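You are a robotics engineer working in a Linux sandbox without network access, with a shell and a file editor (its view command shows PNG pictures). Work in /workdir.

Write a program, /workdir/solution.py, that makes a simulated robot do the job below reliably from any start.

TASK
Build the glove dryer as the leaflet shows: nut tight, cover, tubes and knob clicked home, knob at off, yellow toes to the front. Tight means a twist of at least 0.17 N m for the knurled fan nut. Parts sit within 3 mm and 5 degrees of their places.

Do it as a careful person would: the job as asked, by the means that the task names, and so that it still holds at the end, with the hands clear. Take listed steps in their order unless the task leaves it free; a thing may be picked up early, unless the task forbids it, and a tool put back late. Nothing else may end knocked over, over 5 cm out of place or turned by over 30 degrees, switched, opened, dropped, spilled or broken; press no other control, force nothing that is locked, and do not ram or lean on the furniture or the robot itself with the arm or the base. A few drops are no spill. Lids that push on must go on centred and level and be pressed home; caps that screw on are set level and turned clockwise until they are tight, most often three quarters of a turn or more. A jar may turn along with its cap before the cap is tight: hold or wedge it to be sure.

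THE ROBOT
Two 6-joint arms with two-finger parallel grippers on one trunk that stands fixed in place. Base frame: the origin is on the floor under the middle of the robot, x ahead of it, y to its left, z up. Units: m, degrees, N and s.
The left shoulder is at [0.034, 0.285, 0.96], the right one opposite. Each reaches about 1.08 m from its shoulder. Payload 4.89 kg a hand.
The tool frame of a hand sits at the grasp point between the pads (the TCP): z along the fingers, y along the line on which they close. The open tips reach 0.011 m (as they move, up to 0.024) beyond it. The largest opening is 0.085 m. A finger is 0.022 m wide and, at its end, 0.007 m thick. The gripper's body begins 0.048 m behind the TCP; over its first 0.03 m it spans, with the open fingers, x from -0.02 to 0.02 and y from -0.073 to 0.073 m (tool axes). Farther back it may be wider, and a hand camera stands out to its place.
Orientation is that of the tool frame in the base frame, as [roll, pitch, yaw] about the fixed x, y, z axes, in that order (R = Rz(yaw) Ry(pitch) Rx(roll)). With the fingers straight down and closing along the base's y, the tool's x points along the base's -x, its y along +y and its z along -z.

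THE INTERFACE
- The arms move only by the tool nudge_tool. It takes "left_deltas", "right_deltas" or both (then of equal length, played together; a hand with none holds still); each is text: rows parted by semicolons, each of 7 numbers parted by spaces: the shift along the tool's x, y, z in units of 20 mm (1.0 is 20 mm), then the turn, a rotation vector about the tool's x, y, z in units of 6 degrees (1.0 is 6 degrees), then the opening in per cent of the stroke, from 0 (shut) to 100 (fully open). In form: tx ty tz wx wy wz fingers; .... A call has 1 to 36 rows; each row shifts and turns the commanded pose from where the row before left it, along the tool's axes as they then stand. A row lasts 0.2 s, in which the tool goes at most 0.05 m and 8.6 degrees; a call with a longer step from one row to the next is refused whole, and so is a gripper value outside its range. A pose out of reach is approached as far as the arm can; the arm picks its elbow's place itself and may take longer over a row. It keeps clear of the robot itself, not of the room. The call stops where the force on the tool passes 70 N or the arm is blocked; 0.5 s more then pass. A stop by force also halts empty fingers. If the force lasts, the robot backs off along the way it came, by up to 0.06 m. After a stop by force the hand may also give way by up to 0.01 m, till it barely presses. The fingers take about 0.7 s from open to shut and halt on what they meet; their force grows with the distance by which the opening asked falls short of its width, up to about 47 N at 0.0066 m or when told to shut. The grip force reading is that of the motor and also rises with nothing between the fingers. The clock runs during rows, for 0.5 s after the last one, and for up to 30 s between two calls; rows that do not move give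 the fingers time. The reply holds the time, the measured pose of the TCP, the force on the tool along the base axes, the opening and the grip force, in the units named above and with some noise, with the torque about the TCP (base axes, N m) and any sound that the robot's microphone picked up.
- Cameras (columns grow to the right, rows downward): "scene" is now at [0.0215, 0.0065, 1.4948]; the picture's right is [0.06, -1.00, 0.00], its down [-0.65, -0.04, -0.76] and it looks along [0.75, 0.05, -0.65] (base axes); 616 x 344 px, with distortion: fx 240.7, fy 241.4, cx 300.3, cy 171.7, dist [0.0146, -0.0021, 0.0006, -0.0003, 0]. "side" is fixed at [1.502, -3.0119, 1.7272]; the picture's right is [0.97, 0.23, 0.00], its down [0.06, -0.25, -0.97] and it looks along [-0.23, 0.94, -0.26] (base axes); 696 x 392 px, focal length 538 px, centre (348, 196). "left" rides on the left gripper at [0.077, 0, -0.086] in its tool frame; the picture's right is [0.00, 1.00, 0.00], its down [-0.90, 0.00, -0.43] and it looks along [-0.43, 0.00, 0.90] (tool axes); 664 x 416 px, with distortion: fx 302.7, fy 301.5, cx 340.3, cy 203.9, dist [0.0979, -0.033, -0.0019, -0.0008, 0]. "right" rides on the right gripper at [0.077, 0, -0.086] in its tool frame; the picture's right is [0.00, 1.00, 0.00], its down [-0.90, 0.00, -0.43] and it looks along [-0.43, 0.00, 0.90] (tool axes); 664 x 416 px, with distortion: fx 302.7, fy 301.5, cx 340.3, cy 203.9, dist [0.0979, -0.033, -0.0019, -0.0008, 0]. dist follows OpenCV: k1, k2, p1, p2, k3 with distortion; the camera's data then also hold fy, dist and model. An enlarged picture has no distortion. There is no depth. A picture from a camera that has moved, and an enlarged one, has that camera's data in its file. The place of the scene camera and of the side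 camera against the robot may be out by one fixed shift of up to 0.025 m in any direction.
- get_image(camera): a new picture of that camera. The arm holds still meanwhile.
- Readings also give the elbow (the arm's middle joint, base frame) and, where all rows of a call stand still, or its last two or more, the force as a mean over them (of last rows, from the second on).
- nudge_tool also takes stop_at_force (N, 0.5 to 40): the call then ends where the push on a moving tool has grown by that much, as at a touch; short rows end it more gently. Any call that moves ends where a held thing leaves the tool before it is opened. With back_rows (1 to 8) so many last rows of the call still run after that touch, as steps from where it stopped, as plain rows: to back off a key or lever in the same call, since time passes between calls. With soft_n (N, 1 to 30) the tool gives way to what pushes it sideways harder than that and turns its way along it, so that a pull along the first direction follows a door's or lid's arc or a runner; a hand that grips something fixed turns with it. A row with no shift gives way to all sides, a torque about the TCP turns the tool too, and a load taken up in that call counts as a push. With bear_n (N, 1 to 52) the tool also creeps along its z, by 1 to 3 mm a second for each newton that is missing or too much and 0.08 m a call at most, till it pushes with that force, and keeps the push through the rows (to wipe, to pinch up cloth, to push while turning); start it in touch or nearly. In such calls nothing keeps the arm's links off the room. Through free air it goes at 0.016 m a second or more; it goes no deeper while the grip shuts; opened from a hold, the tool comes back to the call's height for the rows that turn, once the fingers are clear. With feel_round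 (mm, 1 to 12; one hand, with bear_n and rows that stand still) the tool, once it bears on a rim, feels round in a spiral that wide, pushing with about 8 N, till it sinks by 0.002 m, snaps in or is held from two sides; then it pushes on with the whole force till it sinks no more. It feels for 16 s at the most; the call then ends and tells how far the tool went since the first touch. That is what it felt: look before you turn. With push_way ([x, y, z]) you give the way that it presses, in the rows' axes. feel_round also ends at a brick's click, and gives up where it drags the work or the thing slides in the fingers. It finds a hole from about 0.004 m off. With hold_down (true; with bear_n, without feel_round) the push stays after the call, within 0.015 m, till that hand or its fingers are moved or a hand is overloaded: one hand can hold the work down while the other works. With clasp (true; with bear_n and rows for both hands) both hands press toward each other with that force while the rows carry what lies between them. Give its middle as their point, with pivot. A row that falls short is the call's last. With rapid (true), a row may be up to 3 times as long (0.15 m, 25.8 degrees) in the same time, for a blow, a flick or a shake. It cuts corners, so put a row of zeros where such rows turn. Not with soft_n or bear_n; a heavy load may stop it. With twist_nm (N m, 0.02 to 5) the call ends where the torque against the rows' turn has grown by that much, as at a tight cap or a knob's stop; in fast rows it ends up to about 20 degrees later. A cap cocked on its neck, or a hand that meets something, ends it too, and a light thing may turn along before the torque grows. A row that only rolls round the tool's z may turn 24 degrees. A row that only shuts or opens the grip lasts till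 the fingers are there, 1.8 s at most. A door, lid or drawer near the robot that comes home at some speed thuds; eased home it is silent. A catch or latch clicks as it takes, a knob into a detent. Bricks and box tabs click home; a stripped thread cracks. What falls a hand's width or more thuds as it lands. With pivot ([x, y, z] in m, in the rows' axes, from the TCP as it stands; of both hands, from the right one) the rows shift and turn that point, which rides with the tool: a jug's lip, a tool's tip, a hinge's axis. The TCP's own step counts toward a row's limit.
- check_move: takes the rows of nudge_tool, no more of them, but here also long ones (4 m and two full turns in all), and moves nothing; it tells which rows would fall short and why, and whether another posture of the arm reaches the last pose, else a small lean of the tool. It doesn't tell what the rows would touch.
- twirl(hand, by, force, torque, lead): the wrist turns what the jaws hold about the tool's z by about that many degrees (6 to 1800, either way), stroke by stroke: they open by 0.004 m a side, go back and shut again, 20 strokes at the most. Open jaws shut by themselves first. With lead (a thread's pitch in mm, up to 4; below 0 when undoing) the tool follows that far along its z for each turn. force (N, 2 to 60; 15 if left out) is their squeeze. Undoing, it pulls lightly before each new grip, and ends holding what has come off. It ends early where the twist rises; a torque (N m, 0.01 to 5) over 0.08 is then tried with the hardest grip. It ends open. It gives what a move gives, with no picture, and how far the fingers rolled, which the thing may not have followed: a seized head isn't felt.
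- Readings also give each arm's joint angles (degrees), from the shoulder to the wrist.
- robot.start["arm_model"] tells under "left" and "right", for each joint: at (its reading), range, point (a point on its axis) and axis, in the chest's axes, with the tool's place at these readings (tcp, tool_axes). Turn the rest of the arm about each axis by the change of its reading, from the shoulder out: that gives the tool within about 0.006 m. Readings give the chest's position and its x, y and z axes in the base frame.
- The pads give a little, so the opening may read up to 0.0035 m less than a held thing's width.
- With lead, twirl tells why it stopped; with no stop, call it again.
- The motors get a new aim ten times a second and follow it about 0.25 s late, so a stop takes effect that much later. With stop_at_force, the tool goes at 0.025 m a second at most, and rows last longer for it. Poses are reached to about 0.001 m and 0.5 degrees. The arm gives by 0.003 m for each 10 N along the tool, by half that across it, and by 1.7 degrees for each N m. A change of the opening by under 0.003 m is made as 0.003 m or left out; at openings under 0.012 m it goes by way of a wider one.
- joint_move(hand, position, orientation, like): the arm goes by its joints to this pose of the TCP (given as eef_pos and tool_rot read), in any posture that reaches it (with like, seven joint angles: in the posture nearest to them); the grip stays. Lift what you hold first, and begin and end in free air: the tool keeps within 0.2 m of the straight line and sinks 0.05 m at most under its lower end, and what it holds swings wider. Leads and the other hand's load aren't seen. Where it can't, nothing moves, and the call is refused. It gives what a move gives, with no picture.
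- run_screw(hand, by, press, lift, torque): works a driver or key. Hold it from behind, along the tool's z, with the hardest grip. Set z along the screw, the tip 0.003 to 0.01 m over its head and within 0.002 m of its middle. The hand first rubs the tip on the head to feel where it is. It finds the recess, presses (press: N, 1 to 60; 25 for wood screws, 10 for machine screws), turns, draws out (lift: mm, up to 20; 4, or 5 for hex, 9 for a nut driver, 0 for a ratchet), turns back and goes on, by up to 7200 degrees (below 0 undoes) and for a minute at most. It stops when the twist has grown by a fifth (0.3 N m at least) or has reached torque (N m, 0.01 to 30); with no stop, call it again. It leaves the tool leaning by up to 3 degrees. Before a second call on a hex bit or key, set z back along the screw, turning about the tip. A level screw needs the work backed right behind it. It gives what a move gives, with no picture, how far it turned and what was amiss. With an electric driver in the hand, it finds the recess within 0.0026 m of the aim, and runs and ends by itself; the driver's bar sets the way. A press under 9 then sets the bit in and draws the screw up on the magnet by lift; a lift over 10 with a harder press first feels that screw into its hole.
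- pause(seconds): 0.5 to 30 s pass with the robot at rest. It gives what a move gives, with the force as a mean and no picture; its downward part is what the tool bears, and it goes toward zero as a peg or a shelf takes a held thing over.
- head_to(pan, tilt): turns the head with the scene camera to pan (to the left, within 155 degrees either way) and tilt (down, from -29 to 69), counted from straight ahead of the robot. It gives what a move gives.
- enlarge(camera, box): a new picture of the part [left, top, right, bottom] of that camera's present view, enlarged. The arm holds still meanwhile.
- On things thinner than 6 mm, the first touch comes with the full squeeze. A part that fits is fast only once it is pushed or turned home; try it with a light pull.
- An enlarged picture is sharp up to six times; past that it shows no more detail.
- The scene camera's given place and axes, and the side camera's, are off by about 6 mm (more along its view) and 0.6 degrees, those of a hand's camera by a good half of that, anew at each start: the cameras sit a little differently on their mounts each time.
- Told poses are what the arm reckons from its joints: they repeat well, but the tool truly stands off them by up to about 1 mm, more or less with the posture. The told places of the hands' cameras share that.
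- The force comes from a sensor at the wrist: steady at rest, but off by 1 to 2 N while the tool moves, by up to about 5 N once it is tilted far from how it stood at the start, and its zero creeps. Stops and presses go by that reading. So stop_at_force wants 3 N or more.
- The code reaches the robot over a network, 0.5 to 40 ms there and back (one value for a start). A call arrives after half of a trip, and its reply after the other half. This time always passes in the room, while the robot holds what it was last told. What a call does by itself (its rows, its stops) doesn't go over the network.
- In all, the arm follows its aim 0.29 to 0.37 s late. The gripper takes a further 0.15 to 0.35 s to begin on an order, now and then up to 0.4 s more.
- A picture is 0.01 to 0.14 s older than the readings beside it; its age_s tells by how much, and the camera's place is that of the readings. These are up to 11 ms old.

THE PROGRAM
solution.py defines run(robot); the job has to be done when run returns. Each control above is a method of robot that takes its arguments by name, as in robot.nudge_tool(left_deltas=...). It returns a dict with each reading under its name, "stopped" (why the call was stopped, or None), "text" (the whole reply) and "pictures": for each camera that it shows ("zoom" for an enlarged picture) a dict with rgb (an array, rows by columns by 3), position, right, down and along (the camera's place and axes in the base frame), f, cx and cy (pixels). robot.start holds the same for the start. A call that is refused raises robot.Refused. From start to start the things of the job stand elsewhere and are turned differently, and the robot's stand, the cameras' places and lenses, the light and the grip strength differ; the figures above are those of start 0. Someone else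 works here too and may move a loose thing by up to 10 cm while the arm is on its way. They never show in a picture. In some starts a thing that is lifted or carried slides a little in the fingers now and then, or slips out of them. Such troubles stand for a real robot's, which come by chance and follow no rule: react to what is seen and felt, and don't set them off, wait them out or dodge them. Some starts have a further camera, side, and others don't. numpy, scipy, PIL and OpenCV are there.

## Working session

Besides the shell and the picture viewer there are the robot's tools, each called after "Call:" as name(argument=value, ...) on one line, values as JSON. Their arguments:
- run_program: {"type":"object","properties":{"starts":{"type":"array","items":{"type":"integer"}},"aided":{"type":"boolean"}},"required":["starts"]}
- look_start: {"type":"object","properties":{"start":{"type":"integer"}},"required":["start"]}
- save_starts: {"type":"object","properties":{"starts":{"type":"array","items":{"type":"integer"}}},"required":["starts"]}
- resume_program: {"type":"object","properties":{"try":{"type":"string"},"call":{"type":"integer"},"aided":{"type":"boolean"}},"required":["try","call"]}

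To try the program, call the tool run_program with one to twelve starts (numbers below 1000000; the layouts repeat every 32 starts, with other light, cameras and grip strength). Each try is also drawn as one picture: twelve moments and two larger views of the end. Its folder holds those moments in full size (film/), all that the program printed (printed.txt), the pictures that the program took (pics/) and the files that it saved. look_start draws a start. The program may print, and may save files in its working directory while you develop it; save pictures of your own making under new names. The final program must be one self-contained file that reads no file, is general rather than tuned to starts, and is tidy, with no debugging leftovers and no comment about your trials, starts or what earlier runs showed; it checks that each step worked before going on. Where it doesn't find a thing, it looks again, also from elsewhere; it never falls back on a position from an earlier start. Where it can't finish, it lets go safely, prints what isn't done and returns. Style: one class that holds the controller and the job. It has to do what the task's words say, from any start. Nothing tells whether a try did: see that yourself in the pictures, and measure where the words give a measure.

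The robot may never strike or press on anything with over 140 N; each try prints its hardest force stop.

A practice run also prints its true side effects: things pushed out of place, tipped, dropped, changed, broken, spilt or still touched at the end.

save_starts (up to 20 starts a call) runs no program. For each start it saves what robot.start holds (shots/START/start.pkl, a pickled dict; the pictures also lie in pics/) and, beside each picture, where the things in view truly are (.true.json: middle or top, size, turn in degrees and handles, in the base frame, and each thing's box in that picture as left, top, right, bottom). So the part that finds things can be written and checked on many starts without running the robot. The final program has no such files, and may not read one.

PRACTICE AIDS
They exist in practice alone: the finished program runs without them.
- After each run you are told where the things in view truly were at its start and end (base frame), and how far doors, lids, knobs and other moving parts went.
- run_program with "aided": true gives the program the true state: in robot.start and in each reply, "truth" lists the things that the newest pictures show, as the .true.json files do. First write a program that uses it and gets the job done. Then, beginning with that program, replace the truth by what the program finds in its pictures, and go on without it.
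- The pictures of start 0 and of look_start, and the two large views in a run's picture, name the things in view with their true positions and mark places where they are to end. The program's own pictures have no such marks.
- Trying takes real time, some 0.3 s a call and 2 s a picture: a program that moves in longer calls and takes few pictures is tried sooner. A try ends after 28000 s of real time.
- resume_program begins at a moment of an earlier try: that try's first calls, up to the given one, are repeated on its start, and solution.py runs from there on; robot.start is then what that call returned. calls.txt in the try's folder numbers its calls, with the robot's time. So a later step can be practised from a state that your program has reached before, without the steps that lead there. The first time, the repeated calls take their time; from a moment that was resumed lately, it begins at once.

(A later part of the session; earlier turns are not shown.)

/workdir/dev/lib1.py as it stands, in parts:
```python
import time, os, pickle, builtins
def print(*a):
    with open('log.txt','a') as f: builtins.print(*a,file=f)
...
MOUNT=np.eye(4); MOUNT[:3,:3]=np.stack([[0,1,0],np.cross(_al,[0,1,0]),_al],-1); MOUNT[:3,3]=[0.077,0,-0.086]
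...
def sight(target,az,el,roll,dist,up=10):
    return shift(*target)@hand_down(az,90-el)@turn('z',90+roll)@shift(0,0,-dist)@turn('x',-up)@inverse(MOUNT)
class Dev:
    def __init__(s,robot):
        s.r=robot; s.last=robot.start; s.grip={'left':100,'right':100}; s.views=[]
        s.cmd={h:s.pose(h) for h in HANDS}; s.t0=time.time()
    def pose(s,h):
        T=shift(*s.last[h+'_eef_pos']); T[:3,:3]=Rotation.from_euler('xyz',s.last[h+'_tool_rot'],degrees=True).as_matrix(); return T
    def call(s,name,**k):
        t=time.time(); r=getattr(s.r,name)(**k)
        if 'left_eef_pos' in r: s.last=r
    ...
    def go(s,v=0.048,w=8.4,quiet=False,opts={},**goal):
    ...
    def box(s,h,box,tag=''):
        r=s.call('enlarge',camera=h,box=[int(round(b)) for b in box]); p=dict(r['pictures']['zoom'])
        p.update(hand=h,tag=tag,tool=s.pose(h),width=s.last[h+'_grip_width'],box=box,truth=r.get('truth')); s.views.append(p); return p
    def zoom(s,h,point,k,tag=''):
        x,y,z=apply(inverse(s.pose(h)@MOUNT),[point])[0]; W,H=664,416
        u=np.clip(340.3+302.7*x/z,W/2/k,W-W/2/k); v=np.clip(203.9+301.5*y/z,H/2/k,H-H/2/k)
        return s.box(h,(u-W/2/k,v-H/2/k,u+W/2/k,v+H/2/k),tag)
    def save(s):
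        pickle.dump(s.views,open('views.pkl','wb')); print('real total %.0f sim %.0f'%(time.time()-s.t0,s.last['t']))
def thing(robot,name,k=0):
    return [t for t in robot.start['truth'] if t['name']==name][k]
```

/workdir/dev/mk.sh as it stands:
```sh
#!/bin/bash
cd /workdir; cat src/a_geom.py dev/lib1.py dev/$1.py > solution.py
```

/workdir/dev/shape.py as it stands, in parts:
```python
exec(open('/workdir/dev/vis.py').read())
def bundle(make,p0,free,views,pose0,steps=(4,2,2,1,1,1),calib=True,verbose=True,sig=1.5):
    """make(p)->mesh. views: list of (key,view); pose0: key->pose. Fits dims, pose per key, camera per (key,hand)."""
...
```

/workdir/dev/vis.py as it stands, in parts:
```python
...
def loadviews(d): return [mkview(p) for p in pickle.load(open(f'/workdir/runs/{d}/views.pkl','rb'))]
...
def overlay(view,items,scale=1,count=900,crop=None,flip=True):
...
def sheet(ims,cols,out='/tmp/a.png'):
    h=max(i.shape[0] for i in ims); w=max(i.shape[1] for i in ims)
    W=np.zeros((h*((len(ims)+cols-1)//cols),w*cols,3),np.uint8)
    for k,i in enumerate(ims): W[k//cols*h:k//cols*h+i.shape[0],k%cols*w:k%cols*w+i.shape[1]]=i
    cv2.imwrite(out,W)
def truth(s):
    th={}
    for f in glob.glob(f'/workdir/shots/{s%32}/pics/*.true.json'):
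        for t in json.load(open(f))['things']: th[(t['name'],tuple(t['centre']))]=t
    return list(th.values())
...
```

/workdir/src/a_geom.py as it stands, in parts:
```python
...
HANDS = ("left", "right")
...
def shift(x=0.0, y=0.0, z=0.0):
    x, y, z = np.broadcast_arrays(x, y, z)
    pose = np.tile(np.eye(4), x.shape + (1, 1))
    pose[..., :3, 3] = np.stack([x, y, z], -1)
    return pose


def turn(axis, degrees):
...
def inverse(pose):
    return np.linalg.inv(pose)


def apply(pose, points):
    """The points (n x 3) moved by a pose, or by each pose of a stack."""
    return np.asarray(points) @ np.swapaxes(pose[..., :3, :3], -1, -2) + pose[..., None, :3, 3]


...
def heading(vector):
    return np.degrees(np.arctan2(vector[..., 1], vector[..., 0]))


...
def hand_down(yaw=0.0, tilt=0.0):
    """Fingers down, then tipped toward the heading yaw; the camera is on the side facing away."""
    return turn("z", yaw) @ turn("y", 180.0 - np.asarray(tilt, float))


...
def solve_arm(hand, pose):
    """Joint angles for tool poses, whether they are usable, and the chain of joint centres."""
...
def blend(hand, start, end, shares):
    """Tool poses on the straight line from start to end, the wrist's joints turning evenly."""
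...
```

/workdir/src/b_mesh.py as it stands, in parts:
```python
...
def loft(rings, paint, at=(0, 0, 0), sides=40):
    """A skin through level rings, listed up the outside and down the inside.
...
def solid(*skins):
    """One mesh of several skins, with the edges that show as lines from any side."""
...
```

View /tmp/a.png

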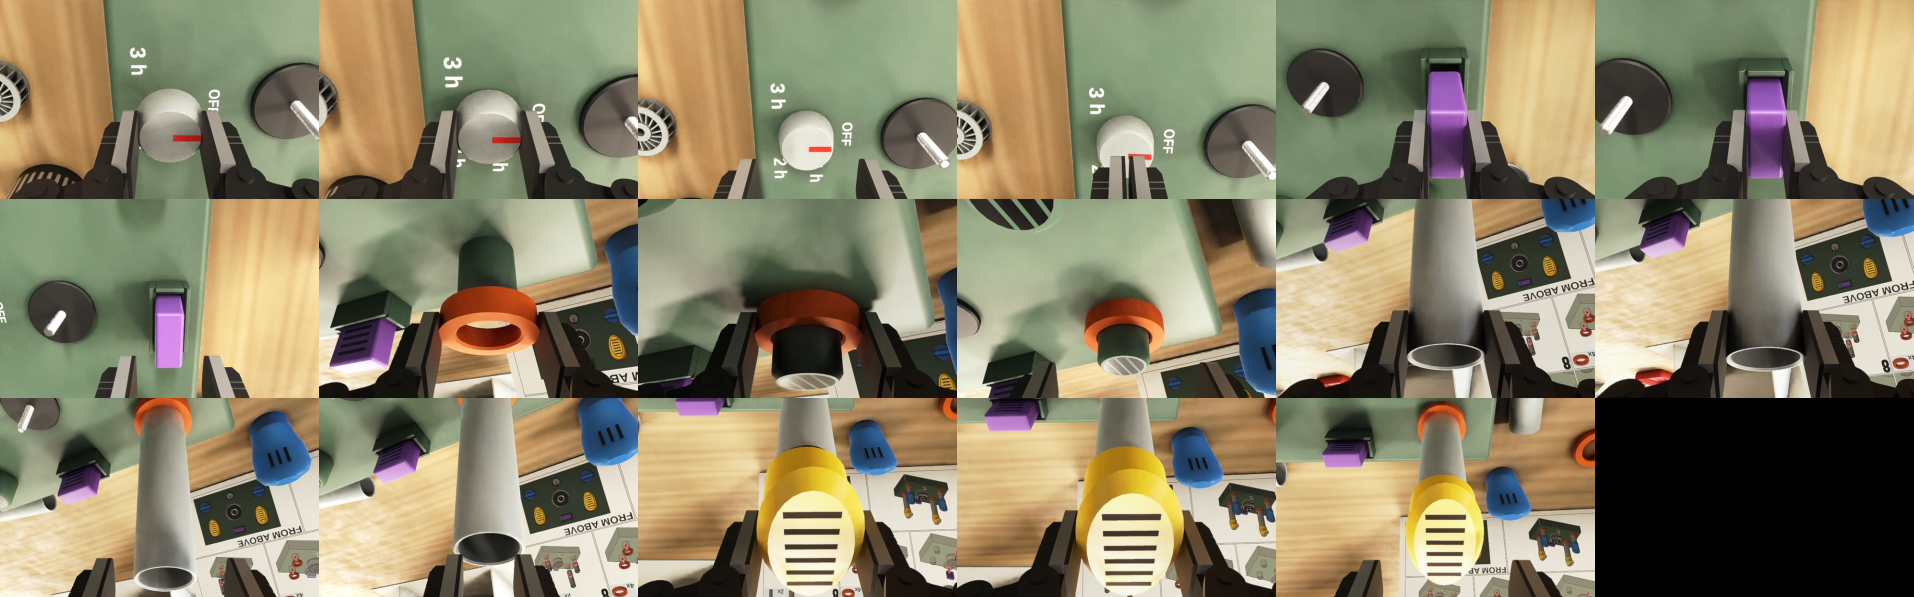

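```bash
cd /workdir; df -h . | tail -1; du -sh runs; cat dev/e4.py; python - <<'E'
exec(open('/workdir/dev/vis.py').read())
exec(open('/workdir/dev/lib1.py').read().split('class Dev')[0].split('_al=')[0].replace('def print','def _p')+'_al='+open('/workdir/dev/lib1.py').read().split('class Dev')[0].split('_al=')[1])
ST=[(0.50,0.14,-15,0),(0.66,0.14,20,0),(0.78,0.14,-20,5),(0.83,0.16,0,22),(0.83,0.38,-20,18),(0.74,0.40,20,0),(0.62,0.40,-25,0),(0.48,0.38,15,0)]
X,Y=np.meshgrid(np.arange(0.35,1.26,0.05),np.arange(0.65,-0.66,-0.05),indexing='ij'); P=np.stack([X,Y,0*X+0.76],-1)
n=0*X
for x,y,yaw,tilt in ST:
    for h,sg in (('left',1),('right',-1)):
        T=shift(x,sg*y,1.12)@hand_down(sg*yaw,tilt); j,ok,_=solve_arm(h,T)
        if sg>0: print(j.round(),ok)
        q=apply(inverse(T@MOUNT),P.reshape(-1,3)); u=340+302*q[:,0]/q[:,2]; v=204+302*q[:,1]/q[:,2]
        n+=((u>15)&(u<650)&(v>12)&(v<240)).reshape(X.shape)
for r,x in zip(n[::-1],X[::-1,0]): print('%.2f'%x,''.join('%2d'%k for k in r))
E
```

```text
/dev/vda        252G  1.9G   80G   3% /
385M	runs
def run(robot):
    d=Dev(robot)
    for x,tilt in ((0.50,0),(0.67,0),(0.82,12)):
        d.go(left=shift(x,0.25,1.12)@hand_down(0,tilt),right=shift(x,-0.25,1.12)@hand_down(0,tilt))
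        for h in HANDS:
            for b in ((0,0,400,250),(264,0,664,250)): d.box(h,b,'survey')
    B=np.array(thing(robot,'glove dryer base')['centre'])+[0,0,0.025]
    for h,o,sg in (('right','left',1),('left','right',-1)):
        d.go(**{o:shift(0.5,0.42*sg,1.12)@hand_down()},opts=dict(rapid=True))
        az0=heading(B-[0.06,-0.42*sg,0])
        for daz,els,roll,dist in ((0,range(80,20,-5),-60,0.33),(-30,range(60,20,-5),0,0.33),(25,range(42,20,-5),20,0.33),(0,range(80,20,-5),70,0.3)):
            for el in els:
                T=sight(B,az0+daz,el,roll,dist,14)
                if solve_arm(h,T)[1] and T[2,3]>0.95: break
            else:
                print('no view'); continue
            print('el',el)
            d.go(**{h:T},opts=dict(rapid=True)); d.call('pause',seconds=0.5); print('   after pause',(untwist(inverse(T)@d.pose(h))*[1e3,1e3,1e3,1,1,1]).round(2)); d.zoom(h,B,1.7,'base')
    d.save()
[18.  2. 92. 93. 90.  3.] True
[13. 22. 67. 89. 90. 33.] True
[11. 36. 46. 88. 89. -9.] True
[ 10.  33.  59. 113.  94.  10.] True
[-10.  28.  64. 108.  81. -29.] True
[-10.  24.  63.  88.  90.  10.] True
[-12.   7.  86.  93.  90. -37.] True
[-13. -12. 104.  92.  90.   2.] True
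1.25  2 2 2 3 3 3 2 2 2 2 2 2 2 2 2 2 2 2 2 2 2 3 3 3 3 2 2
1.20  2 2 2 2 3 3 3 3 3 2 2 2 2 2 2 2 2 2 3 3 3 3 3 3 2 3 2
1.15  2 2 3 3 3 3 3 3 3 3 3 3 2 2 2 3 3 3 3 3 3 3 4 3 3 2 2
1.10  2 2 3 3 3 4 4 4 3 3 3 3 4 6 5 3 3 3 3 4 4 4 3 3 3 2 2
1.05  2 2 3 3 3 3 4 4 4 4 5 5 5 6 6 5 5 4 4 4 4 3 3 3 3 2 2
1.00  2 2 3 3 3 3 3 5 7 7 6 6 6 6 6 6 6 7 7 6 4 3 3 3 3 2 2
0.95  2 2 2 3 3 4 4 5 7 7 7 8 7 8 7 8 7 7 7 7 5 4 3 3 3 2 2
0.90  1 2 4 4 4 4 4 4 8 8 8 8 910 9 8 8 8 8 6 4 4 4 4 5 2 1
0.85  2 2 2 4 5 5 5 5 6 8 9 9 910 9 9 9 9 6 6 5 5 5 4 4 2 2
0.80  2 3 3 3 3 4 5 5 6 6 6 7 8 8 8 8 7 6 6 5 5 4 4 3 3 3 2
0.75  2 2 3 3 4 4 5 6 6 7 7 7 910 9 7 7 7 6 6 5 5 4 3 3 3 2
0.70  2 3 4 4 4 4 5 6 7 8 8 7 7 7 7 7 8 8 7 6 6 4 4 4 4 4 2
0.65  3 3 4 5 5 5 5 5 5 6 6 6 910 9 6 6 6 5 6 5 5 5 5 4 3 3
0.60  3 4 5 5 5 4 4 4 5 6 6 7 8 8 8 7 6 6 6 4 4 4 5 5 5 4 4
0.55  2 3 5 4 4 5 5 5 5 5 5 6 5 6 6 6 6 5 5 5 5 5 5 4 5 3 2
0.50  1 1 3 3 4 4 5 5 5 5 4 4 5 6 6 5 4 5 5 5 5 5 4 3 3 1 1
0.45  1 1 1 2 3 3 3 4 4 4 4 4 4 6 5 4 4 4 4 4 4 3 3 2 1 1 1
0.40  1 1 1 1 1 1 1 2 3 4 3 3 3 2 3 3 3 4 3 2 1 1 1 1 1 1 1
0.35  1 1 1 1 1 1 0 0 1 1 1 2 2 2 2 2 1 1 1 0 0 1 1 1 1 1 1
```

```bash
cd /workdir; cat > dev/e8.py <<'E'
def run(robot):
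    d=Dev(robot)
    ST=[(0.50,0.14,-15,0),(0.66,0.14,20,0),(0.78,0.14,-20,5),(0.83,0.16,0,22),(0.83,0.38,-20,18),(0.74,0.40,20,0),(0.62,0.40,-25,0),(0.48,0.38,15,0)]
    for x,y,yaw,tilt in ST:
        d.go(left=shift(x,y,1.12)@hand_down(yaw,tilt),right=shift(x,-y,1.12)@hand_down(-yaw,tilt))
        for h in HANDS:
            for b in ((0,0,400,250),(264,0,664,250)): d.box(h,b,'survey')
    B=np.array(thing(robot,'glove dryer base')['centre'])+[0,0,0.025]
    for h,o,sg in (('right','left',1),('left','right',-1)):
        d.go(**{o:shift(0.48,0.42*sg,1.12)@hand_down()},opts=dict(rapid=True))
        az0=heading(B-[0.06,-0.42*sg,0])
        for daz,els,roll,dist in ((0,range(80,20,-5),-60,0.33),(-30,range(60,20,-5),0,0.33),(25,range(42,20,-5),20,0.33),(0,range(80,20,-5),70,0.3)):
            for el in els:
                T=sight(B,az0+daz,el,roll,dist,14)
                if solve_arm(h,blend(h,d.cmd[h],T,np.linspace(0,1,20)))[1].all() and T[2,3]>0.95: break
            else:
                print('no view'); continue
            d.go(**{h:T},opts=dict(rapid=True)); d.zoom(h,B,1.7,'base')
    d.save()
E
dev/mk.sh e8
```

```text
(no output)
```

Call:
run_program(starts=[128,129,130,132,133,135,142,146,147,157], aided=true)

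```text
start 128: the program ran to its end; ended at 29 s after 58 calls; force stops 0; side effects: none; picture: runs/012_start128/film.png
truly, at the start (base frame, m): glove dryer base middle [0.881, -0.188, 0.787], turned -90.0 degrees; fan middle [0.661, 0.283, 0.749], turned -28.0 degrees; air filter middle [0.728, 0.401, 0.759], turned 95.0 degrees; scent cartridge middle [0.857, 0.11, 0.76], turned -65.0 degrees; seal collar middle [0.646, 0.467, 0.746], turned -117.0 degrees; boot nozzle middle [0.748, 0.219, 0.77], turned 150.0 degrees; seal collar middle [0.918, 0.093, 0.746], turned 14.0 degrees; boot nozzle middle [0.814, -0.444, 0.77], turned 122.0 degrees; seal collar middle [0.748, 0.113, 0.746], turned 139.0 degrees; glove nozzle middle [0.837, 0.019, 0.781], turned 79.0 degrees; seal collar middle [0.815, 0.326, 0.746], turned -125.0 degrees; glove nozzle middle [0.72, -0.428, 0.781], turned -69.0 degrees; knurled fan nut middle [0.713, -0.015, 0.745], turned 147.0 degrees; fan cover middle [0.73, -0.287, 0.77], turned -179.0 degrees; timer knob middle [0.733, -0.19, 0.748], turned -44.0 degrees; long air tube middle [0.988, 0.259, 0.758], turned -174.0 degrees
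truly, at the end (base frame, m): glove dryer base middle [0.881, -0.188, 0.787], turned -90.0 degrees; fan middle [0.661, 0.283, 0.749], turned -28.0 degrees; air filter middle [0.728, 0.401, 0.759], turned 95.0 degrees; scent cartridge middle [0.857, 0.11, 0.76], turned -65.0 degrees; seal collar middle [0.646, 0.467, 0.746], turned -117.0 degrees; boot nozzle middle [0.748, 0.219, 0.77], turned 150.0 degrees; seal collar middle [0.918, 0.093, 0.746], turned 14.0 degrees; boot nozzle middle [0.814, -0.444, 0.77], turned 122.0 degrees; seal collar middle [0.748, 0.113, 0.746], turned 139.0 degrees; glove nozzle middle [0.837, 0.019, 0.781], turned 79.0 degrees; seal collar middle [0.815, 0.326, 0.746], turned -125.0 degrees; glove nozzle middle [0.72, -0.428, 0.781], turned -69.0 degrees; knurled fan nut middle [0.713, -0.015, 0.745], turned 147.0 degrees; fan cover middle [0.73, -0.287, 0.77], turned -179.0 degrees; timer knob middle [0.733, -0.19, 0.748], turned -44.0 degrees; long air tube middle [0.988, 0.259, 0.758], turned -174.0 degrees

start 129: the program ran to its end; ended at 31 s after 58 calls; force stops 0; side effects: none; picture: runs/012_start129/film.png
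truly, at the start (base frame, m): glove dryer base middle [0.89, -0.078, 0.787], turned -89.0 degrees; fan middle [0.887, 0.138, 0.749], turned -4.0 degrees; air filter middle [0.763, 0.453, 0.759], turned 170.0 degrees; scent cartridge middle [0.667, 0.157, 0.76], turned 35.0 degrees; seal collar middle [0.881, 0.244, 0.746], turned -80.0 degrees; boot nozzle middle [0.712, 0.327, 0.77], turned -62.0 degrees; seal collar middle [0.871, 0.452, 0.746], turned -74.0 degrees; boot nozzle middle [0.759, -0.291, 0.77], turned 94.0 degrees; seal collar middle [0.747, 0.236, 0.746], turned -28.0 degrees; glove nozzle middle [0.996, 0.177, 0.781], turned 113.0 degrees; seal collar middle [1.035, 0.303, 0.746], turned -140.0 degrees; glove nozzle middle [0.675, -0.366, 0.781], turned 109.0 degrees; knurled fan nut middle [0.688, 0.055, 0.745], turned -165.0 degrees; fan cover middle [0.736, -0.207, 0.77], turned -178.0 degrees; timer knob middle [0.736, 0.044, 0.748], turned -90.0 degrees; long air tube middle [0.959, 0.369, 0.758], turned -167.0 degrees
truly, at the end (base frame, m): glove dryer base middle [0.89, -0.078, 0.787], turned -89.0 degrees; fan middle [0.887, 0.138, 0.749], turned -4.0 degrees; air filter middle [0.763, 0.453, 0.759], turned 170.0 degrees; scent cartridge middle [0.667, 0.157, 0.76], turned 35.0 degrees; seal collar middle [0.881, 0.244, 0.746], turned -80.0 degrees; boot nozzle middle [0.712, 0.327, 0.77], turned -62.0 degrees; seal collar middle [0.871, 0.452, 0.746], turned -74.0 degrees; boot nozzle middle [0.759, -0.291, 0.77], turned 94.0 degrees; seal collar middle [0.747, 0.236, 0.746], turned -28.0 degrees; glove nozzle middle [0.996, 0.177, 0.781], turned 113.0 degrees; seal collar middle [1.035, 0.303, 0.746], turned -140.0 degrees;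 glove nozzle middle [0.675, -0.366, 0.781], turned 109.0 degrees; knurled fan nut middle [0.688, 0.055, 0.745], turned -165.0 degrees; fan cover middle [0.736, -0.207, 0.77], turned -178.0 degrees; timer knob middle [0.736, 0.044, 0.748], turned -90.0 degrees; long air tube middle [0.959, 0.369, 0.758], turned -167.0 degrees

start 130: the program ran to its end; ended at 29 s after 58 calls; force stops 0; side effects: none; picture: runs/012_start130/film.png
truly, at the start (base frame, m): glove dryer base middle [0.88, -0.215, 0.787], turned -45.0 degrees; fan middle [0.758, -0.366, 0.749], turned 126.0 degrees; air filter middle [0.457, 0.017, 0.759], turned 114.0 degrees; scent cartridge middle [0.688, -0.042, 0.76], turned 47.0 degrees; seal collar middle [0.587, 0.32, 0.746], turned 72.0 degrees; boot nozzle middle [0.419, 0.138, 0.77], turned 30.0 degrees; seal collar middle [0.75, 0.07, 0.746], turned -121.0 degrees; boot nozzle middle [0.998, -0.423, 0.77], turned 0.0 degrees; seal collar middle [0.555, -0.142, 0.746], turned -116.0 degrees; glove nozzle middle [0.865, 0.028, 0.781], turned 140.0 degrees; seal collar middle [0.6, 0.013, 0.746], turned -166.0 degrees; glove nozzle middle [0.912, -0.518, 0.781], turned -178.0 degrees; knurled fan nut middle [0.653, -0.302, 0.745], turned -121.0 degrees; fan cover middle [0.85, -0.429, 0.77], turned -142.0 degrees; timer knob middle [0.73, -0.284, 0.748], turned 13.0 degrees; long air tube middle [0.617, 0.218, 0.81], turned -119.0 degrees
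truly, at the end (base frame, m): glove dryer base middle [0.88, -0.215, 0.787], turned -45.0 degrees; fan middle [0.758, -0.366, 0.749], turned 126.0 degrees; air filter middle [0.457, 0.017, 0.759], turned 114.0 degrees; scent cartridge middle [0.688, -0.042, 0.76], turned 47.0 degrees; seal collar middle [0.587, 0.32, 0.746], turned 72.0 degrees; boot nozzle middle [0.419, 0.138, 0.77], turned 30.0 degrees; seal collar middle [0.75, 0.07, 0.746], turned -121.0 degrees; boot nozzle middle [0.998, -0.423, 0.77], turned 0.0 degrees; seal collar middle [0.555, -0.142, 0.746], turned -116.0 degrees; glove nozzle middle [0.865, 0.028, 0.781], turned 140.0 degrees; seal collar middle [0.6, 0.013, 0.746], turned -166.0 degrees; glove nozzle middle [0.912, -0.518, 0.781], turned -178.0 degrees; knurled fan nut middle [0.653, -0.302, 0.745], turned -121.0 degrees; fan cover middle [0.85, -0.429, 0.77], turned -142.0 degrees; timer knob middle [0.73, -0.284, 0.748], turned 13.0 degrees; long air tube middle [0.617, 0.218, 0.81], turned -119.0 degrees

start 132: the program ran to its end; ended at 30 s after 58 calls; force stops 0; side effects: none; picture: runs/012_start132/film.png
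truly, at the start (base frame, m): glove dryer base middle [0.909, -0.158, 0.787], turned -98.0 degrees; fan middle [0.871, 0.06, 0.749], turned 8.0 degrees; air filter middle [0.829, 0.322, 0.759], turned -45.0 degrees; scent cartridge middle [0.876, 0.13, 0.76], turned 121.0 degrees; seal collar middle [0.814, 0.43, 0.746], turned -12.0 degrees; boot nozzle middle [0.942, 0.359, 0.77], turned 163.0 degrees; seal collar middle [0.669, 0.346, 0.746], turned 82.0 degrees; boot nozzle middle [0.788, -0.433, 0.77], turned -101.0 degrees; seal collar middle [0.685, 0.116, 0.746], turned -60.0 degrees; glove nozzle middle [1.044, 0.147, 0.781], turned -118.0 degrees; seal collar middle [0.8, 0.125, 0.746], turned -83.0 degrees; glove nozzle middle [0.696, -0.448, 0.781], turned 134.0 degrees; knurled fan nut middle [0.732, 0.046, 0.745], turned 160.0 degrees; fan cover middle [0.718, -0.228, 0.77], turned 80.0 degrees; timer knob middle [0.747, -0.007, 0.748], turned -72.0 degrees; long air tube middle [1.071, 0.343, 0.758], turned 85.0 degrees
truly, at the end (base frame, m): glove dryer base middle [0.909, -0.158, 0.787], turned -98.0 degrees; fan middle [0.871, 0.06, 0.749], turned 8.0 degrees; air filter middle [0.829, 0.322, 0.759], turned -45.0 degrees; scent cartridge middle [0.876, 0.13, 0.76], turned 121.0 degrees; seal collar middle [0.814, 0.43, 0.746], turned -12.0 degrees; boot nozzle middle [0.942, 0.359, 0.77], turned 163.0 degrees; seal collar middle [0.669, 0.346, 0.746], turned 82.0 degrees; boot nozzle middle [0.788, -0.433, 0.77], turned -101.0 degrees; seal collar middle [0.685, 0.116, 0.746], turned -60.0 degrees; glove nozzle middle [1.044, 0.147, 0.781], turned -118.0 degrees; seal collar middle [0.8, 0.125, 0.746], turned -83.0 degrees; glove nozzle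 middle [0.696, -0.448, 0.781], turned 134.0 degrees; knurled fan nut middle [0.732, 0.046, 0.745], turned 160.0 degrees; fan cover middle [0.718, -0.228, 0.77], turned 80.0 degrees; timer knob middle [0.747, -0.007, 0.748], turned -72.0 degrees; long air tube middle [1.071, 0.343, 0.758], turned 85.0 degrees

start 133: the program ran to its end; ended at 32 s after 58 calls; force stops 0; side effects: none; picture: runs/012_start133/film.png
truly, at the start (base frame, m): glove dryer base middle [0.892, -0.157, 0.787], turned -93.0 degrees; fan middle [0.994, 0.052, 0.749], turned 65.0 degrees; air filter middle [0.717, 0.269, 0.759], turned -19.0 degrees; scent cartridge middle [0.83, 0.044, 0.76], turned 25.0 degrees; seal collar middle [0.632, 0.39, 0.746], turned -108.0 degrees; boot nozzle middle [0.722, 0.139, 0.77], turned 51.0 degrees; seal collar middle [0.834, 0.111, 0.746], turned -97.0 degrees; boot nozzle middle [0.697, -0.181, 0.77], turned 58.0 degrees; seal collar middle [1.012, 0.161, 0.746], turned 16.0 degrees; glove nozzle middle [0.879, 0.395, 0.781], turned 124.0 degrees; seal collar middle [0.909, 0.052, 0.746], turned 80.0 degrees; glove nozzle middle [0.78, -0.411, 0.781], turned 168.0 degrees; knurled fan nut middle [0.674, -0.002, 0.745], turned 103.0 degrees; fan cover middle [0.712, -0.327, 0.77], turned 166.0 degrees; timer knob middle [0.662, -0.104, 0.748], turned -39.0 degrees; long air tube middle [0.863, 0.303, 0.81], turned -179.0 degrees
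truly, at the end (base frame, m): glove dryer base middle [0.892, -0.157, 0.787], turned -93.0 degrees; fan middle [0.994, 0.052, 0.749], turned 65.0 degrees; air filter middle [0.717, 0.269, 0.759], turned -19.0 degrees; scent cartridge middle [0.83, 0.044, 0.76], turned 25.0 degrees; seal collar middle [0.632, 0.39, 0.746], turned -108.0 degrees; boot nozzle middle [0.722, 0.139, 0.77], turned 51.0 degrees; seal collar middle [0.834, 0.111, 0.746], turned -97.0 degrees; boot nozzle middle [0.697, -0.181, 0.77], turned 58.0 degrees; seal collar middle [1.012, 0.161, 0.746], turned 16.0 degrees; glove nozzle middle [0.879, 0.395, 0.781], turned 124.0 degrees; seal collar middle [0.909, 0.052, 0.746], turned 80.0 degrees; glove nozzle middle [0.78, -0.411, 0.781], turned 168.0 degrees; knurled fan nut middle [0.674, -0.002, 0.745], turned 103.0 degrees; fan cover middle [0.712, -0.327, 0.77], turned 166.0 degrees; timer knob middle [0.662, -0.104, 0.748], turned -39.0 degrees; long air tube middle [0.863, 0.303, 0.81], turned -179.0 degrees

start 135: the program ran to its end; ended at 30 s after 58 calls; force stops 0; side effects: none; picture: runs/012_start135/film.png
truly, at the start (base frame, m): glove dryer base middle [0.871, -0.173, 0.787], turned -90.0 degrees; fan middle [0.653, 0.153, 0.749], turned -98.0 degrees; air filter middle [0.948, 0.262, 0.759], turned -170.0 degrees; scent cartridge middle [0.925, -0.405, 0.76], turned 156.0 degrees; seal collar middle [0.761, 0.293, 0.746], turned -16.0 degrees; boot nozzle middle [0.913, 0.421, 0.77], turned 68.0 degrees; seal collar middle [0.69, 0.41, 0.746], turned -151.0 degrees; boot nozzle middle [1.073, -0.18, 0.77], turned 62.0 degrees; seal collar middle [0.706, 0.066, 0.746], turned -171.0 degrees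; glove nozzle middle [0.788, 0.452, 0.781], turned 91.0 degrees; seal collar middle [0.757, 0.161, 0.746], turned -44.0 degrees; glove nozzle middle [0.706, -0.448, 0.781], turned -10.0 degrees; knurled fan nut middle [0.712, -0.134, 0.745], turned -174.0 degrees; fan cover middle [0.71, -0.323, 0.77], turned 71.0 degrees; timer knob middle [0.665, -0.06, 0.748], turned 10.0 degrees; long air tube middle [1.038, 0.162, 0.81], turned 167.0 degrees
truly, at the end (base frame, m): glove dryer base middle [0.871, -0.173, 0.787], turned -90.0 degrees; fan middle [0.653, 0.153, 0.749], turned -98.0 degrees; air filter middle [0.948, 0.262, 0.759], turned -170.0 degrees; scent cartridge middle [0.925, -0.405, 0.76], turned 156.0 degrees; seal collar middle [0.761, 0.293, 0.746], turned -16.0 degrees; boot nozzle middle [0.913, 0.421, 0.77], turned 68.0 degrees; seal collar middle [0.69, 0.41, 0.746], turned -151.0 degrees; boot nozzle middle [1.073, -0.18, 0.77], turned 62.0 degrees; seal collar middle [0.706, 0.066, 0.746], turned -171.0 degrees; glove nozzle middle [0.788, 0.452, 0.781], turned 91.0 degrees; seal collar middle [0.757, 0.161, 0.746], turned -44.0 degrees; glove nozzle middle [0.706, -0.448, 0.781], turned -10.0 degrees; knurled fan nut middle [0.712, -0.134, 0.745], turned -174.0 degrees; fan cover middle [0.71, -0.323, 0.77], turned 71.0 degrees; timer knob middle [0.665, -0.06, 0.748], turned 10.0 degrees; long air tube middle [1.038, 0.162, 0.81], turned 167.0 degrees

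start 142: the program ran to its end; ended at 29 s after 58 calls; force stops 0; side effects: none; picture: runs/012_start142/film.png
truly, at the start (base frame, m): glove dryer base middle [0.926, -0.143, 0.787], turned 86.0 degrees; fan middle [0.992, 0.069, 0.749], turned 171.0 degrees; air filter middle [0.626, 0.318, 0.759], turned -126.0 degrees; scent cartridge middle [0.731, -0.132, 0.76], turned -39.0 degrees; seal collar middle [0.746, 0.524, 0.746], turned -22.0 degrees; boot nozzle middle [0.861, 0.448, 0.77], turned -39.0 degrees; seal collar middle [0.817, 0.075, 0.746], turned 164.0 degrees; boot nozzle middle [0.897, -0.405, 0.77], turned -2.0 degrees; seal collar middle [0.757, 0.332, 0.746], turned 55.0 degrees; glove nozzle middle [0.732, 0.154, 0.781], turned -177.0 degrees; seal collar middle [0.661, 0.12, 0.746], turned 176.0 degrees; glove nozzle middle [0.812, -0.385, 0.781], turned -136.0 degrees; knurled fan nut middle [0.646, -0.039, 0.745], turned -167.0 degrees; fan cover middle [0.714, -0.271, 0.77], turned 175.0 degrees; timer knob middle [0.761, -0.068, 0.748], turned 150.0 degrees; long air tube middle [1.011, 0.327, 0.758], turned -29.0 degrees
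truly, at the end (base frame, m): glove dryer base middle [0.926, -0.143, 0.787], turned 86.0 degrees; fan middle [0.992, 0.069, 0.749], turned 171.0 degrees; air filter middle [0.626, 0.318, 0.759], turned -126.0 degrees; scent cartridge middle [0.731, -0.132, 0.76], turned -39.0 degrees; seal collar middle [0.746, 0.524, 0.746], turned -22.0 degrees; boot nozzle middle [0.861, 0.448, 0.77], turned -39.0 degrees; seal collar middle [0.817, 0.075, 0.746], turned 164.0 degrees; boot nozzle middle [0.897, -0.405, 0.77], turned -2.0 degrees; seal collar middle [0.757, 0.332, 0.746], turned 55.0 degrees; glove nozzle middle [0.732, 0.154, 0.781], turned -177.0 degrees; seal collar middle [0.661, 0.12, 0.746], turned 176.0 degrees; glove nozzle middle [0.812, -0.385, 0.781], turned -136.0 degrees; knurled fan nut middle [0.646, -0.039, 0.745], turned -167.0 degrees; fan cover middle [0.714, -0.271, 0.77], turned 175.0 degrees; timer knob middle [0.761, -0.068, 0.748], turned 150.0 degrees; long air tube middle [1.011, 0.327, 0.758], turned -29.0 degrees

start 146: the program ran to its end; ended at 30 s after 58 calls; force stops 0; side effects: none; picture: runs/012_start146/film.png
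truly, at the start (base frame, m): glove dryer base middle [0.867, -0.184, 0.787], turned -95.0 degrees; fan middle [0.723, 0.073, 0.749], turned 168.0 degrees; air filter middle [0.846, 0.313, 0.759], turned -131.0 degrees; scent cartridge middle [1.021, -0.144, 0.76], turned 1.0 degrees; seal collar middle [0.689, 0.355, 0.746], turned 137.0 degrees; boot nozzle middle [0.786, 0.428, 0.77], turned 127.0 degrees; seal collar middle [1.027, 0.02, 0.746], turned 64.0 degrees; boot nozzle middle [1.127, -0.297, 0.77], turned 1.0 degrees; seal collar middle [0.691, 0.171, 0.746], turned 149.0 degrees; glove nozzle middle [0.81, 0.021, 0.781], turned 12.0 degrees; seal collar middle [0.772, 0.147, 0.746], turned 24.0 degrees; glove nozzle middle [0.851, -0.418, 0.781], turned -70.0 degrees; knurled fan nut middle [0.685, -0.016, 0.745], turned -180.0 degrees; fan cover middle [0.679, -0.232, 0.77], turned -150.0 degrees; timer knob middle [0.69, -0.123, 0.748], turned -27.0 degrees; long air tube middle [1.008, 0.259, 0.758], turned 21.0 degrees
truly, at the end (base frame, m): glove dryer base middle [0.867, -0.184, 0.787], turned -95.0 degrees; fan middle [0.723, 0.073, 0.749], turned 168.0 degrees; air filter middle [0.846, 0.313, 0.759], turned -131.0 degrees; scent cartridge middle [1.021, -0.144, 0.76], turned 1.0 degrees; seal collar middle [0.689, 0.355, 0.746], turned 137.0 degrees; boot nozzle middle [0.786, 0.428, 0.77], turned 127.0 degrees; seal collar middle [1.027, 0.02, 0.746], turned 64.0 degrees; boot nozzle middle [1.127, -0.297, 0.77], turned 1.0 degrees; seal collar middle [0.691, 0.171, 0.746], turned 149.0 degrees; glove nozzle middle [0.81, 0.021, 0.781], turned 12.0 degrees; seal collar middle [0.772, 0.147, 0.746], turned 24.0 degrees; glove nozzle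 middle [0.851, -0.418, 0.781], turned -70.0 degrees; knurled fan nut middle [0.685, -0.016, 0.745], turned -180.0 degrees; fan cover middle [0.679, -0.232, 0.77], turned -150.0 degrees; timer knob middle [0.69, -0.123, 0.748], turned -27.0 degrees; long air tube middle [1.008, 0.259, 0.758], turned 21.0 degrees

start 147: the program ran to its end; ended at 32 s after 58 calls; force stops 0; side effects: none; picture: runs/012_start147/film.png
truly, at the start (base frame, m): glove dryer base middle [0.888, -0.187, 0.787], turned -86.0 degrees; fan middle [0.745, 0.218, 0.749], turned -130.0 degrees; air filter middle [0.772, 0.367, 0.759], turned -142.0 degrees; scent cartridge middle [0.765, -0.408, 0.76], turned -79.0 degrees; seal collar middle [0.686, 0.393, 0.746], turned -79.0 degrees; boot nozzle middle [0.863, 0.398, 0.77], turned -7.0 degrees; seal collar middle [0.725, 0.121, 0.746], turned 180.0 degrees; boot nozzle middle [0.848, -0.438, 0.77], turned 173.0 degrees; seal collar middle [0.885, 0.264, 0.746], turned 3.0 degrees; glove nozzle middle [0.666, 0.195, 0.781], turned -69.0 degrees; seal collar middle [0.686, -0.187, 0.746], turned -3.0 degrees; glove nozzle middle [0.681, -0.373, 0.781], turned -163.0 degrees; knurled fan nut middle [0.644, -0.044, 0.745], turned 164.0 degrees; fan cover middle [0.719, -0.288, 0.77], turned 174.0 degrees; timer knob middle [0.712, -0.118, 0.748], turned -93.0 degrees; long air tube middle [0.949, 0.269, 0.758], turned -176.0 degrees
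truly, at the end (base frame, m): glove dryer base middle [0.888, -0.187, 0.787], turned -86.0 degrees; fan middle [0.745, 0.218, 0.749], turned -130.0 degrees; air filter middle [0.772, 0.367, 0.759], turned -142.0 degrees; scent cartridge middle [0.765, -0.408, 0.76], turned -79.0 degrees; seal collar middle [0.686, 0.393, 0.746], turned -79.0 degrees; boot nozzle middle [0.863, 0.398, 0.77], turned -7.0 degrees; seal collar middle [0.725, 0.121, 0.746], turned 180.0 degrees; boot nozzle middle [0.848, -0.438, 0.77], turned 173.0 degrees; seal collar middle [0.885, 0.264, 0.746], turned 3.0 degrees; glove nozzle middle [0.666, 0.195, 0.781], turned -69.0 degrees; seal collar middle [0.686, -0.187, 0.746], turned -3.0 degrees; glove nozzle middle [0.681, -0.373, 0.781], turned -163.0 degrees; knurled fan nut middle [0.644, -0.044, 0.745], turned 164.0 degrees; fan cover middle [0.719, -0.288, 0.77], turned 174.0 degrees; timer knob middle [0.712, -0.118, 0.748], turned -93.0 degrees; long air tube middle [0.949, 0.269, 0.758], turned -176.0 degrees

start 157: the program ran to its end; ended at 32 s after 58 calls; force stops 0; side effects: none; picture: runs/012_start157/film.png
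truly, at the start (base frame, m): glove dryer base middle [0.937, -0.21, 0.787], turned 177.0 degrees; fan middle [0.832, 0.026, 0.749], turned 108.0 degrees; air filter middle [0.654, 0.143, 0.759], turned 103.0 degrees; scent cartridge middle [0.725, -0.253, 0.76], turned 4.0 degrees; seal collar middle [0.685, 0.415, 0.746], turned -81.0 degrees; boot nozzle middle [0.818, 0.367, 0.77], turned -58.0 degrees; seal collar middle [1.009, 0.341, 0.746], turned -161.0 degrees; boot nozzle middle [0.667, -0.432, 0.77], turned 15.0 degrees; seal collar middle [0.958, 0.424, 0.746], turned 155.0 degrees; glove nozzle middle [0.756, 0.202, 0.781], turned -74.0 degrees; seal collar middle [0.659, 0.287, 0.746], turned -38.0 degrees; glove nozzle middle [0.848, -0.411, 0.781], turned 92.0 degrees; knurled fan nut middle [0.72, 0.06, 0.745], turned 47.0 degrees; fan cover middle [0.672, -0.324, 0.77], turned -175.0 degrees; timer knob middle [0.721, -0.055, 0.748], turned -77.0 degrees; long air tube middle [0.968, 0.185, 0.758], turned -95.0 degrees
truly, at the end (base frame, m): glove dryer base middle [0.937, -0.21, 0.787], turned 177.0 degrees; fan middle [0.832, 0.026, 0.749], turned 108.0 degrees; air filter middle [0.654, 0.143, 0.759], turned 103.0 degrees; scent cartridge middle [0.725, -0.253, 0.76], turned 4.0 degrees; seal collar middle [0.685, 0.415, 0.746], turned -81.0 degrees; boot nozzle middle [0.818, 0.367, 0.77], turned -58.0 degrees; seal collar middle [1.009, 0.341, 0.746], turned -161.0 degrees; boot nozzle middle [0.667, -0.432, 0.77], turned 15.0 degrees; seal collar middle [0.958, 0.424, 0.746], turned 155.0 degrees; glove nozzle middle [0.756, 0.202, 0.781], turned -74.0 degrees; seal collar middle [0.659, 0.287, 0.746], turned -38.0 degrees; glove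 nozzle middle [0.848, -0.411, 0.781], turned 92.0 degrees; knurled fan nut middle [0.72, 0.06, 0.745], turned 47.0 degrees; fan cover middle [0.672, -0.324, 0.77], turned -175.0 degrees; timer knob middle [0.721, -0.055, 0.748], turned -77.0 degrees; long air tube middle [0.968, 0.185, 0.758], turned -95.0 degrees
```

```bash
cd /workdir
python - <<'E'
exec(open('/workdir/dev/vis.py').read())
V=[v for v in loadviews('012_start146') if v.tag=='survey']
sheet([cv2.resize(overlay(v,[]),None,fx=.36,fy=.36,interpolation=cv2.INTER_AREA) for v in V],8)
a=cv2.imread('/tmp/a.png')
V=[v for v in loadviews('012_start133') if v.tag=='survey']
sheet([cv2.resize(overlay(v,[]),None,fx=.36,fy=.36,interpolation=cv2.INTER_AREA) for v in V],8)
cv2.imwrite('/tmp/a.png',np.vstack([a,cv2.imread('/tmp/a.png')]))
E
```

```text
(no output)
```

View /tmp/a.png

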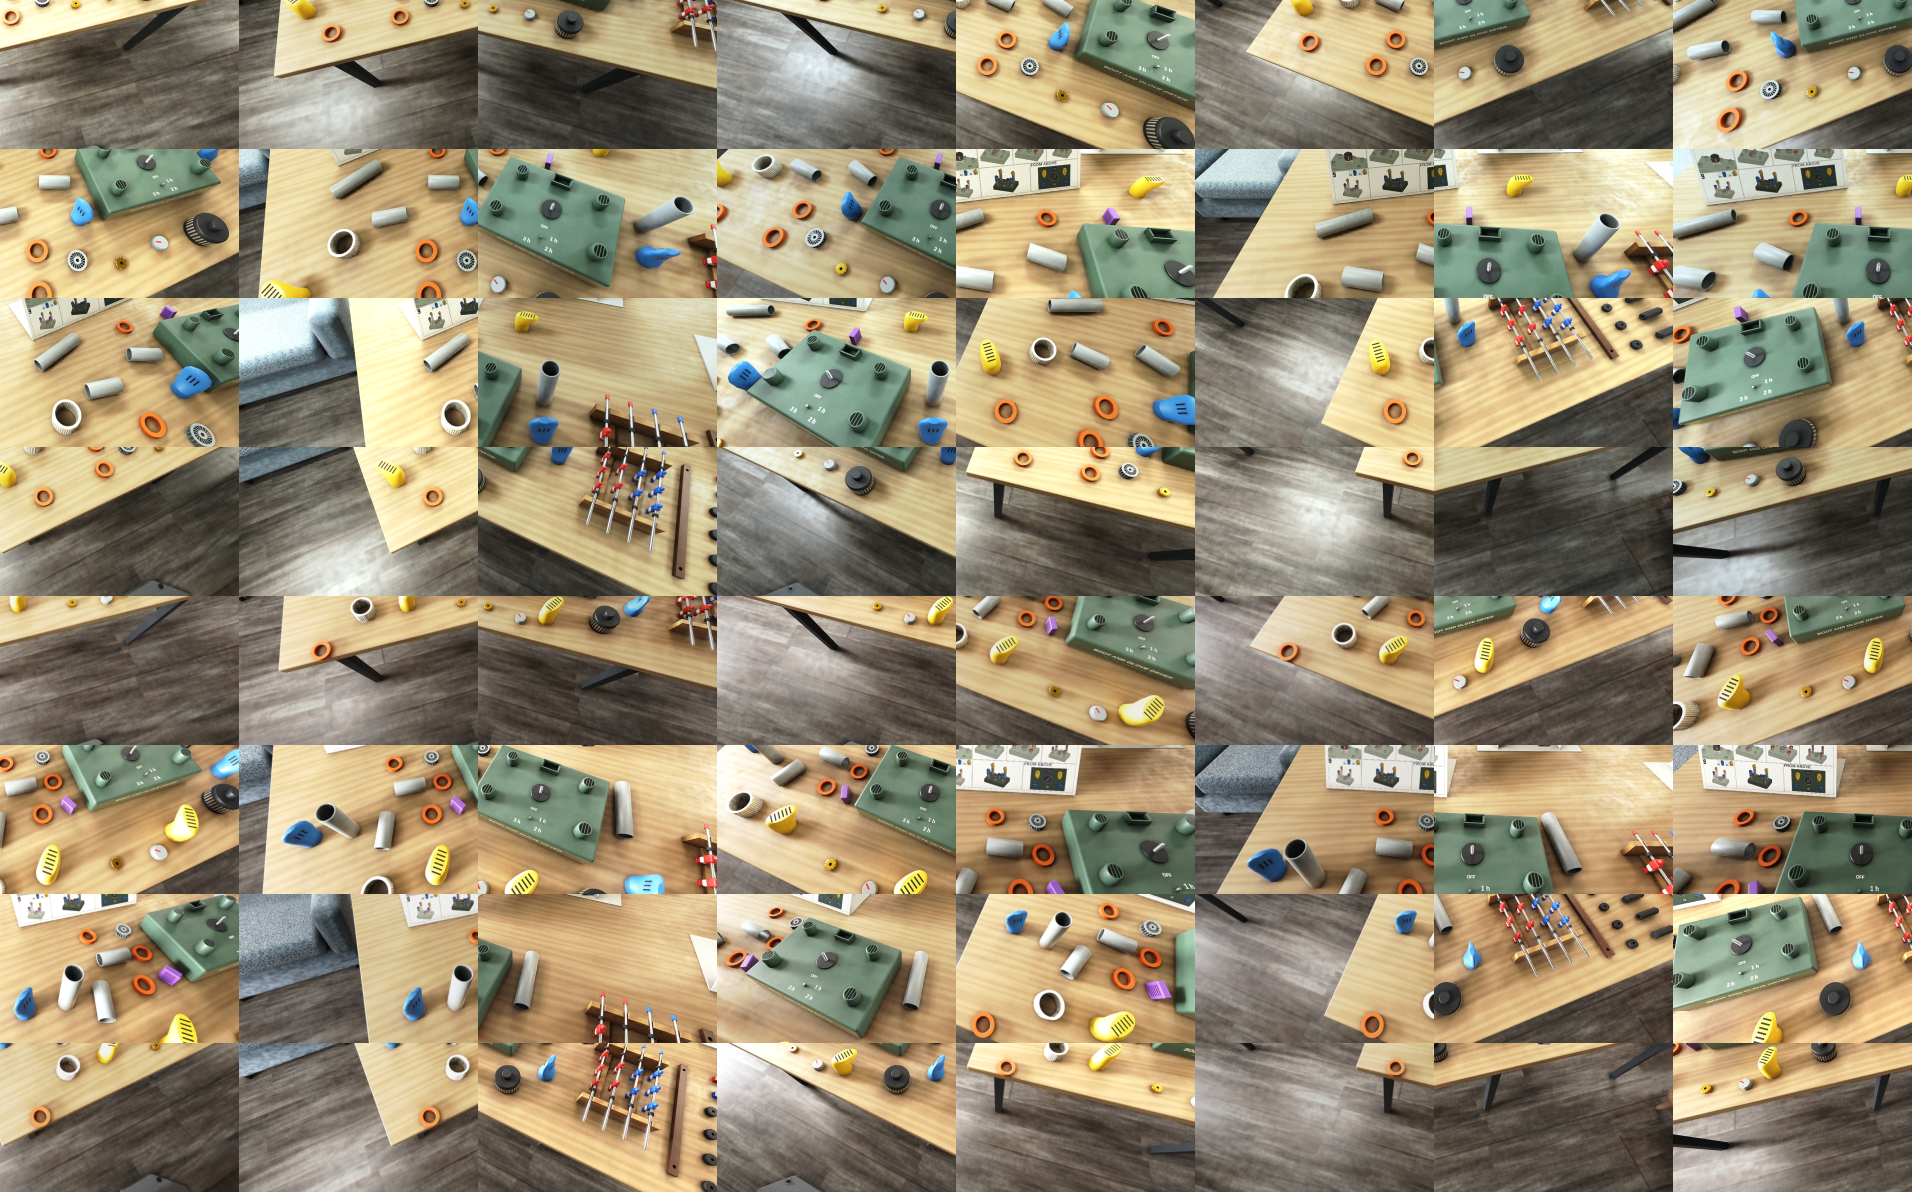

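```bash
cd /workdir; cat > dev/fitdims.py <<'E'
exec(open('/workdir/dev/shape.py').read())
SP=[(-110,-52),(110,-52),(-95,55),(95,55)]
def base(p):
    t=p['top']; r=p['r']; X=p['X']; Y=p['Y']
    rings=[(r*(1-np.cos(a)),X-r*(1-np.sin(a)),Y-r*(1-np.sin(a)),0) for a in np.radians([0,30,60,90])]+[(t-r*(1-np.sin(a)),X-r*(1-np.cos(a)),Y-r*(1-np.cos(a)),0) for a in np.radians([0,30,60,90])]+[(t,0)]
    sk=[loft(rings,'green',sides=4)]
    for sx,x,y in ((-1,p['fx'],p['fy']),(1,p['fx'],p['fy']),(-1,p['rx'],p['ry']),(1,p['rx'],p['ry'])):
        sk.append(loft([(t,p['sr']),(p['sc'],p['sr']),(p['st'],p['sr2']),(p['st'],p['sr3']),(p['st'],0)],'green green green dark',(sx*x,y,0)))
    sk.append(loft([(t,p['dr']),(p['dt']-1,p['dr']),(p['dt'],p['dr']-1),(p['dt'],0)],'dark'))
    sk.append(loft([(p['dt'],3),(p['sh'],3),(p['sh'],0)],'grey',sides=12))
    sk.append(loft([(t,2.5),(p['pt'],2.5),(p['pt'],0)],'grey',(0,p['py'],0),12))
    sk.append(loft([(t,p['ox'],p['oy'],0),(p['ot'],p['ox'],p['oy'],0),(p['ot'],p['ix'],p['iy'],0),(t+1,p['ix']-1,p['iy']-1,0),(t+1,0)],'green',(0,p['sy'],0),4))
    return solid(*sk)
P=dict(top=60.5,r=4.5,X=150,Y=100,fx=110,fy=-52,rx=95,ry=55,sr=14.8,sc=86.5,st=90,sr2=12.8,sr3=11.4,dr=23,dt=64,sh=94,pt=71.5,py=-68,ox=23,oy=12,ot=78,ix=20,iy=10,sy=72.5)
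if __name__=='__main__':
    views=[]; pose={}
    for s in (128,130,133,142,157):
        b=[t for t in truth(s) if 'base' in t['name']][0]; pose[s]=shift(*b['centre'][:2],0.74)@turn('z',b['yaw'])
        views+=[(s,v) for v in loadviews('012_start%d'%s) if v.tag=='base']
    p,poses,cams=bundle(base,P,[],views,pose,steps=(6,4,2,1),verbose=False)
    for k,v in views: v.told=v.pose
    p,poses,cams2=bundle(base,P,[k for k in P if k!='st'],views,poses,steps=(1,1,1),sig=.7)
    sheet([overlay(v,[(base(p),poses[k])],1,2500) for k,v in views[::7]],3)
E
time python dev/fitdims.py
```

```text
support 0.61 {'top': 59.93, 'r': 4.61, 'X': 149.28, 'Y': 99.23, 'fx': 109.79, 'fy': -52.38, 'rx': 94.92, 'ry': 54.85, 'sr': 14.91, 'sc': 81.05, 'sr2': 11.31, 'sr3': 11.31, 'dr': 23.28, 'dt': 63.5, 'sh': 91.93, 'pt': 69.54, 'py': -68.41, 'ox': 22.87, 'oy': 11.76, 'ot': 78.12, 'ix': 20.83, 'iy': 11.66, 'sy': 71.64}
   128 [ 880.6 -188.4  740.8] -89.93
   130 [ 882.5 -214.1  741.2] -45.04
   133 [ 891.7 -156.6  742.1] -92.74
   142 [ 925.  -143.3  741.1] 86.8
   157 [ 936.2 -209.7  742. ] 177.2
   (128, 'right') [-1.29 -1.22  1.02 -0.17  0.23 -0.19]
   (128, 'left') [-1.83 -0.23  1.44 -0.02  0.3  -0.13]
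   (130, 'right') [ 1.79 -1.76  1.47 -0.24 -0.33  0.04]
   (130, 'left') [ 0.47  0.62  1.67  0.11 -0.17  0.12]
   (133, 'right') [-0.54 -1.41  1.4  -0.17  0.09 -0.01]
   (133, 'left') [ 1.15 -0.69  1.57 -0.06 -0.15 -0.07]
   (142, 'right') [ 1.41 -0.27  1.21  0.03 -0.3   0.26]
   (142, 'left') [ 1.34 -1.02  1.47 -0.12 -0.32  0.2 ]
   (157, 'right') [-0.22 -0.29  1.57  0.01  0.07 -0.21]
   (157, 'left') [-1.14 -0.18  1.57 -0.    0.19 -0.11]
real	0m15.278s
user	0m28.637s
sys	0m0.750s
```

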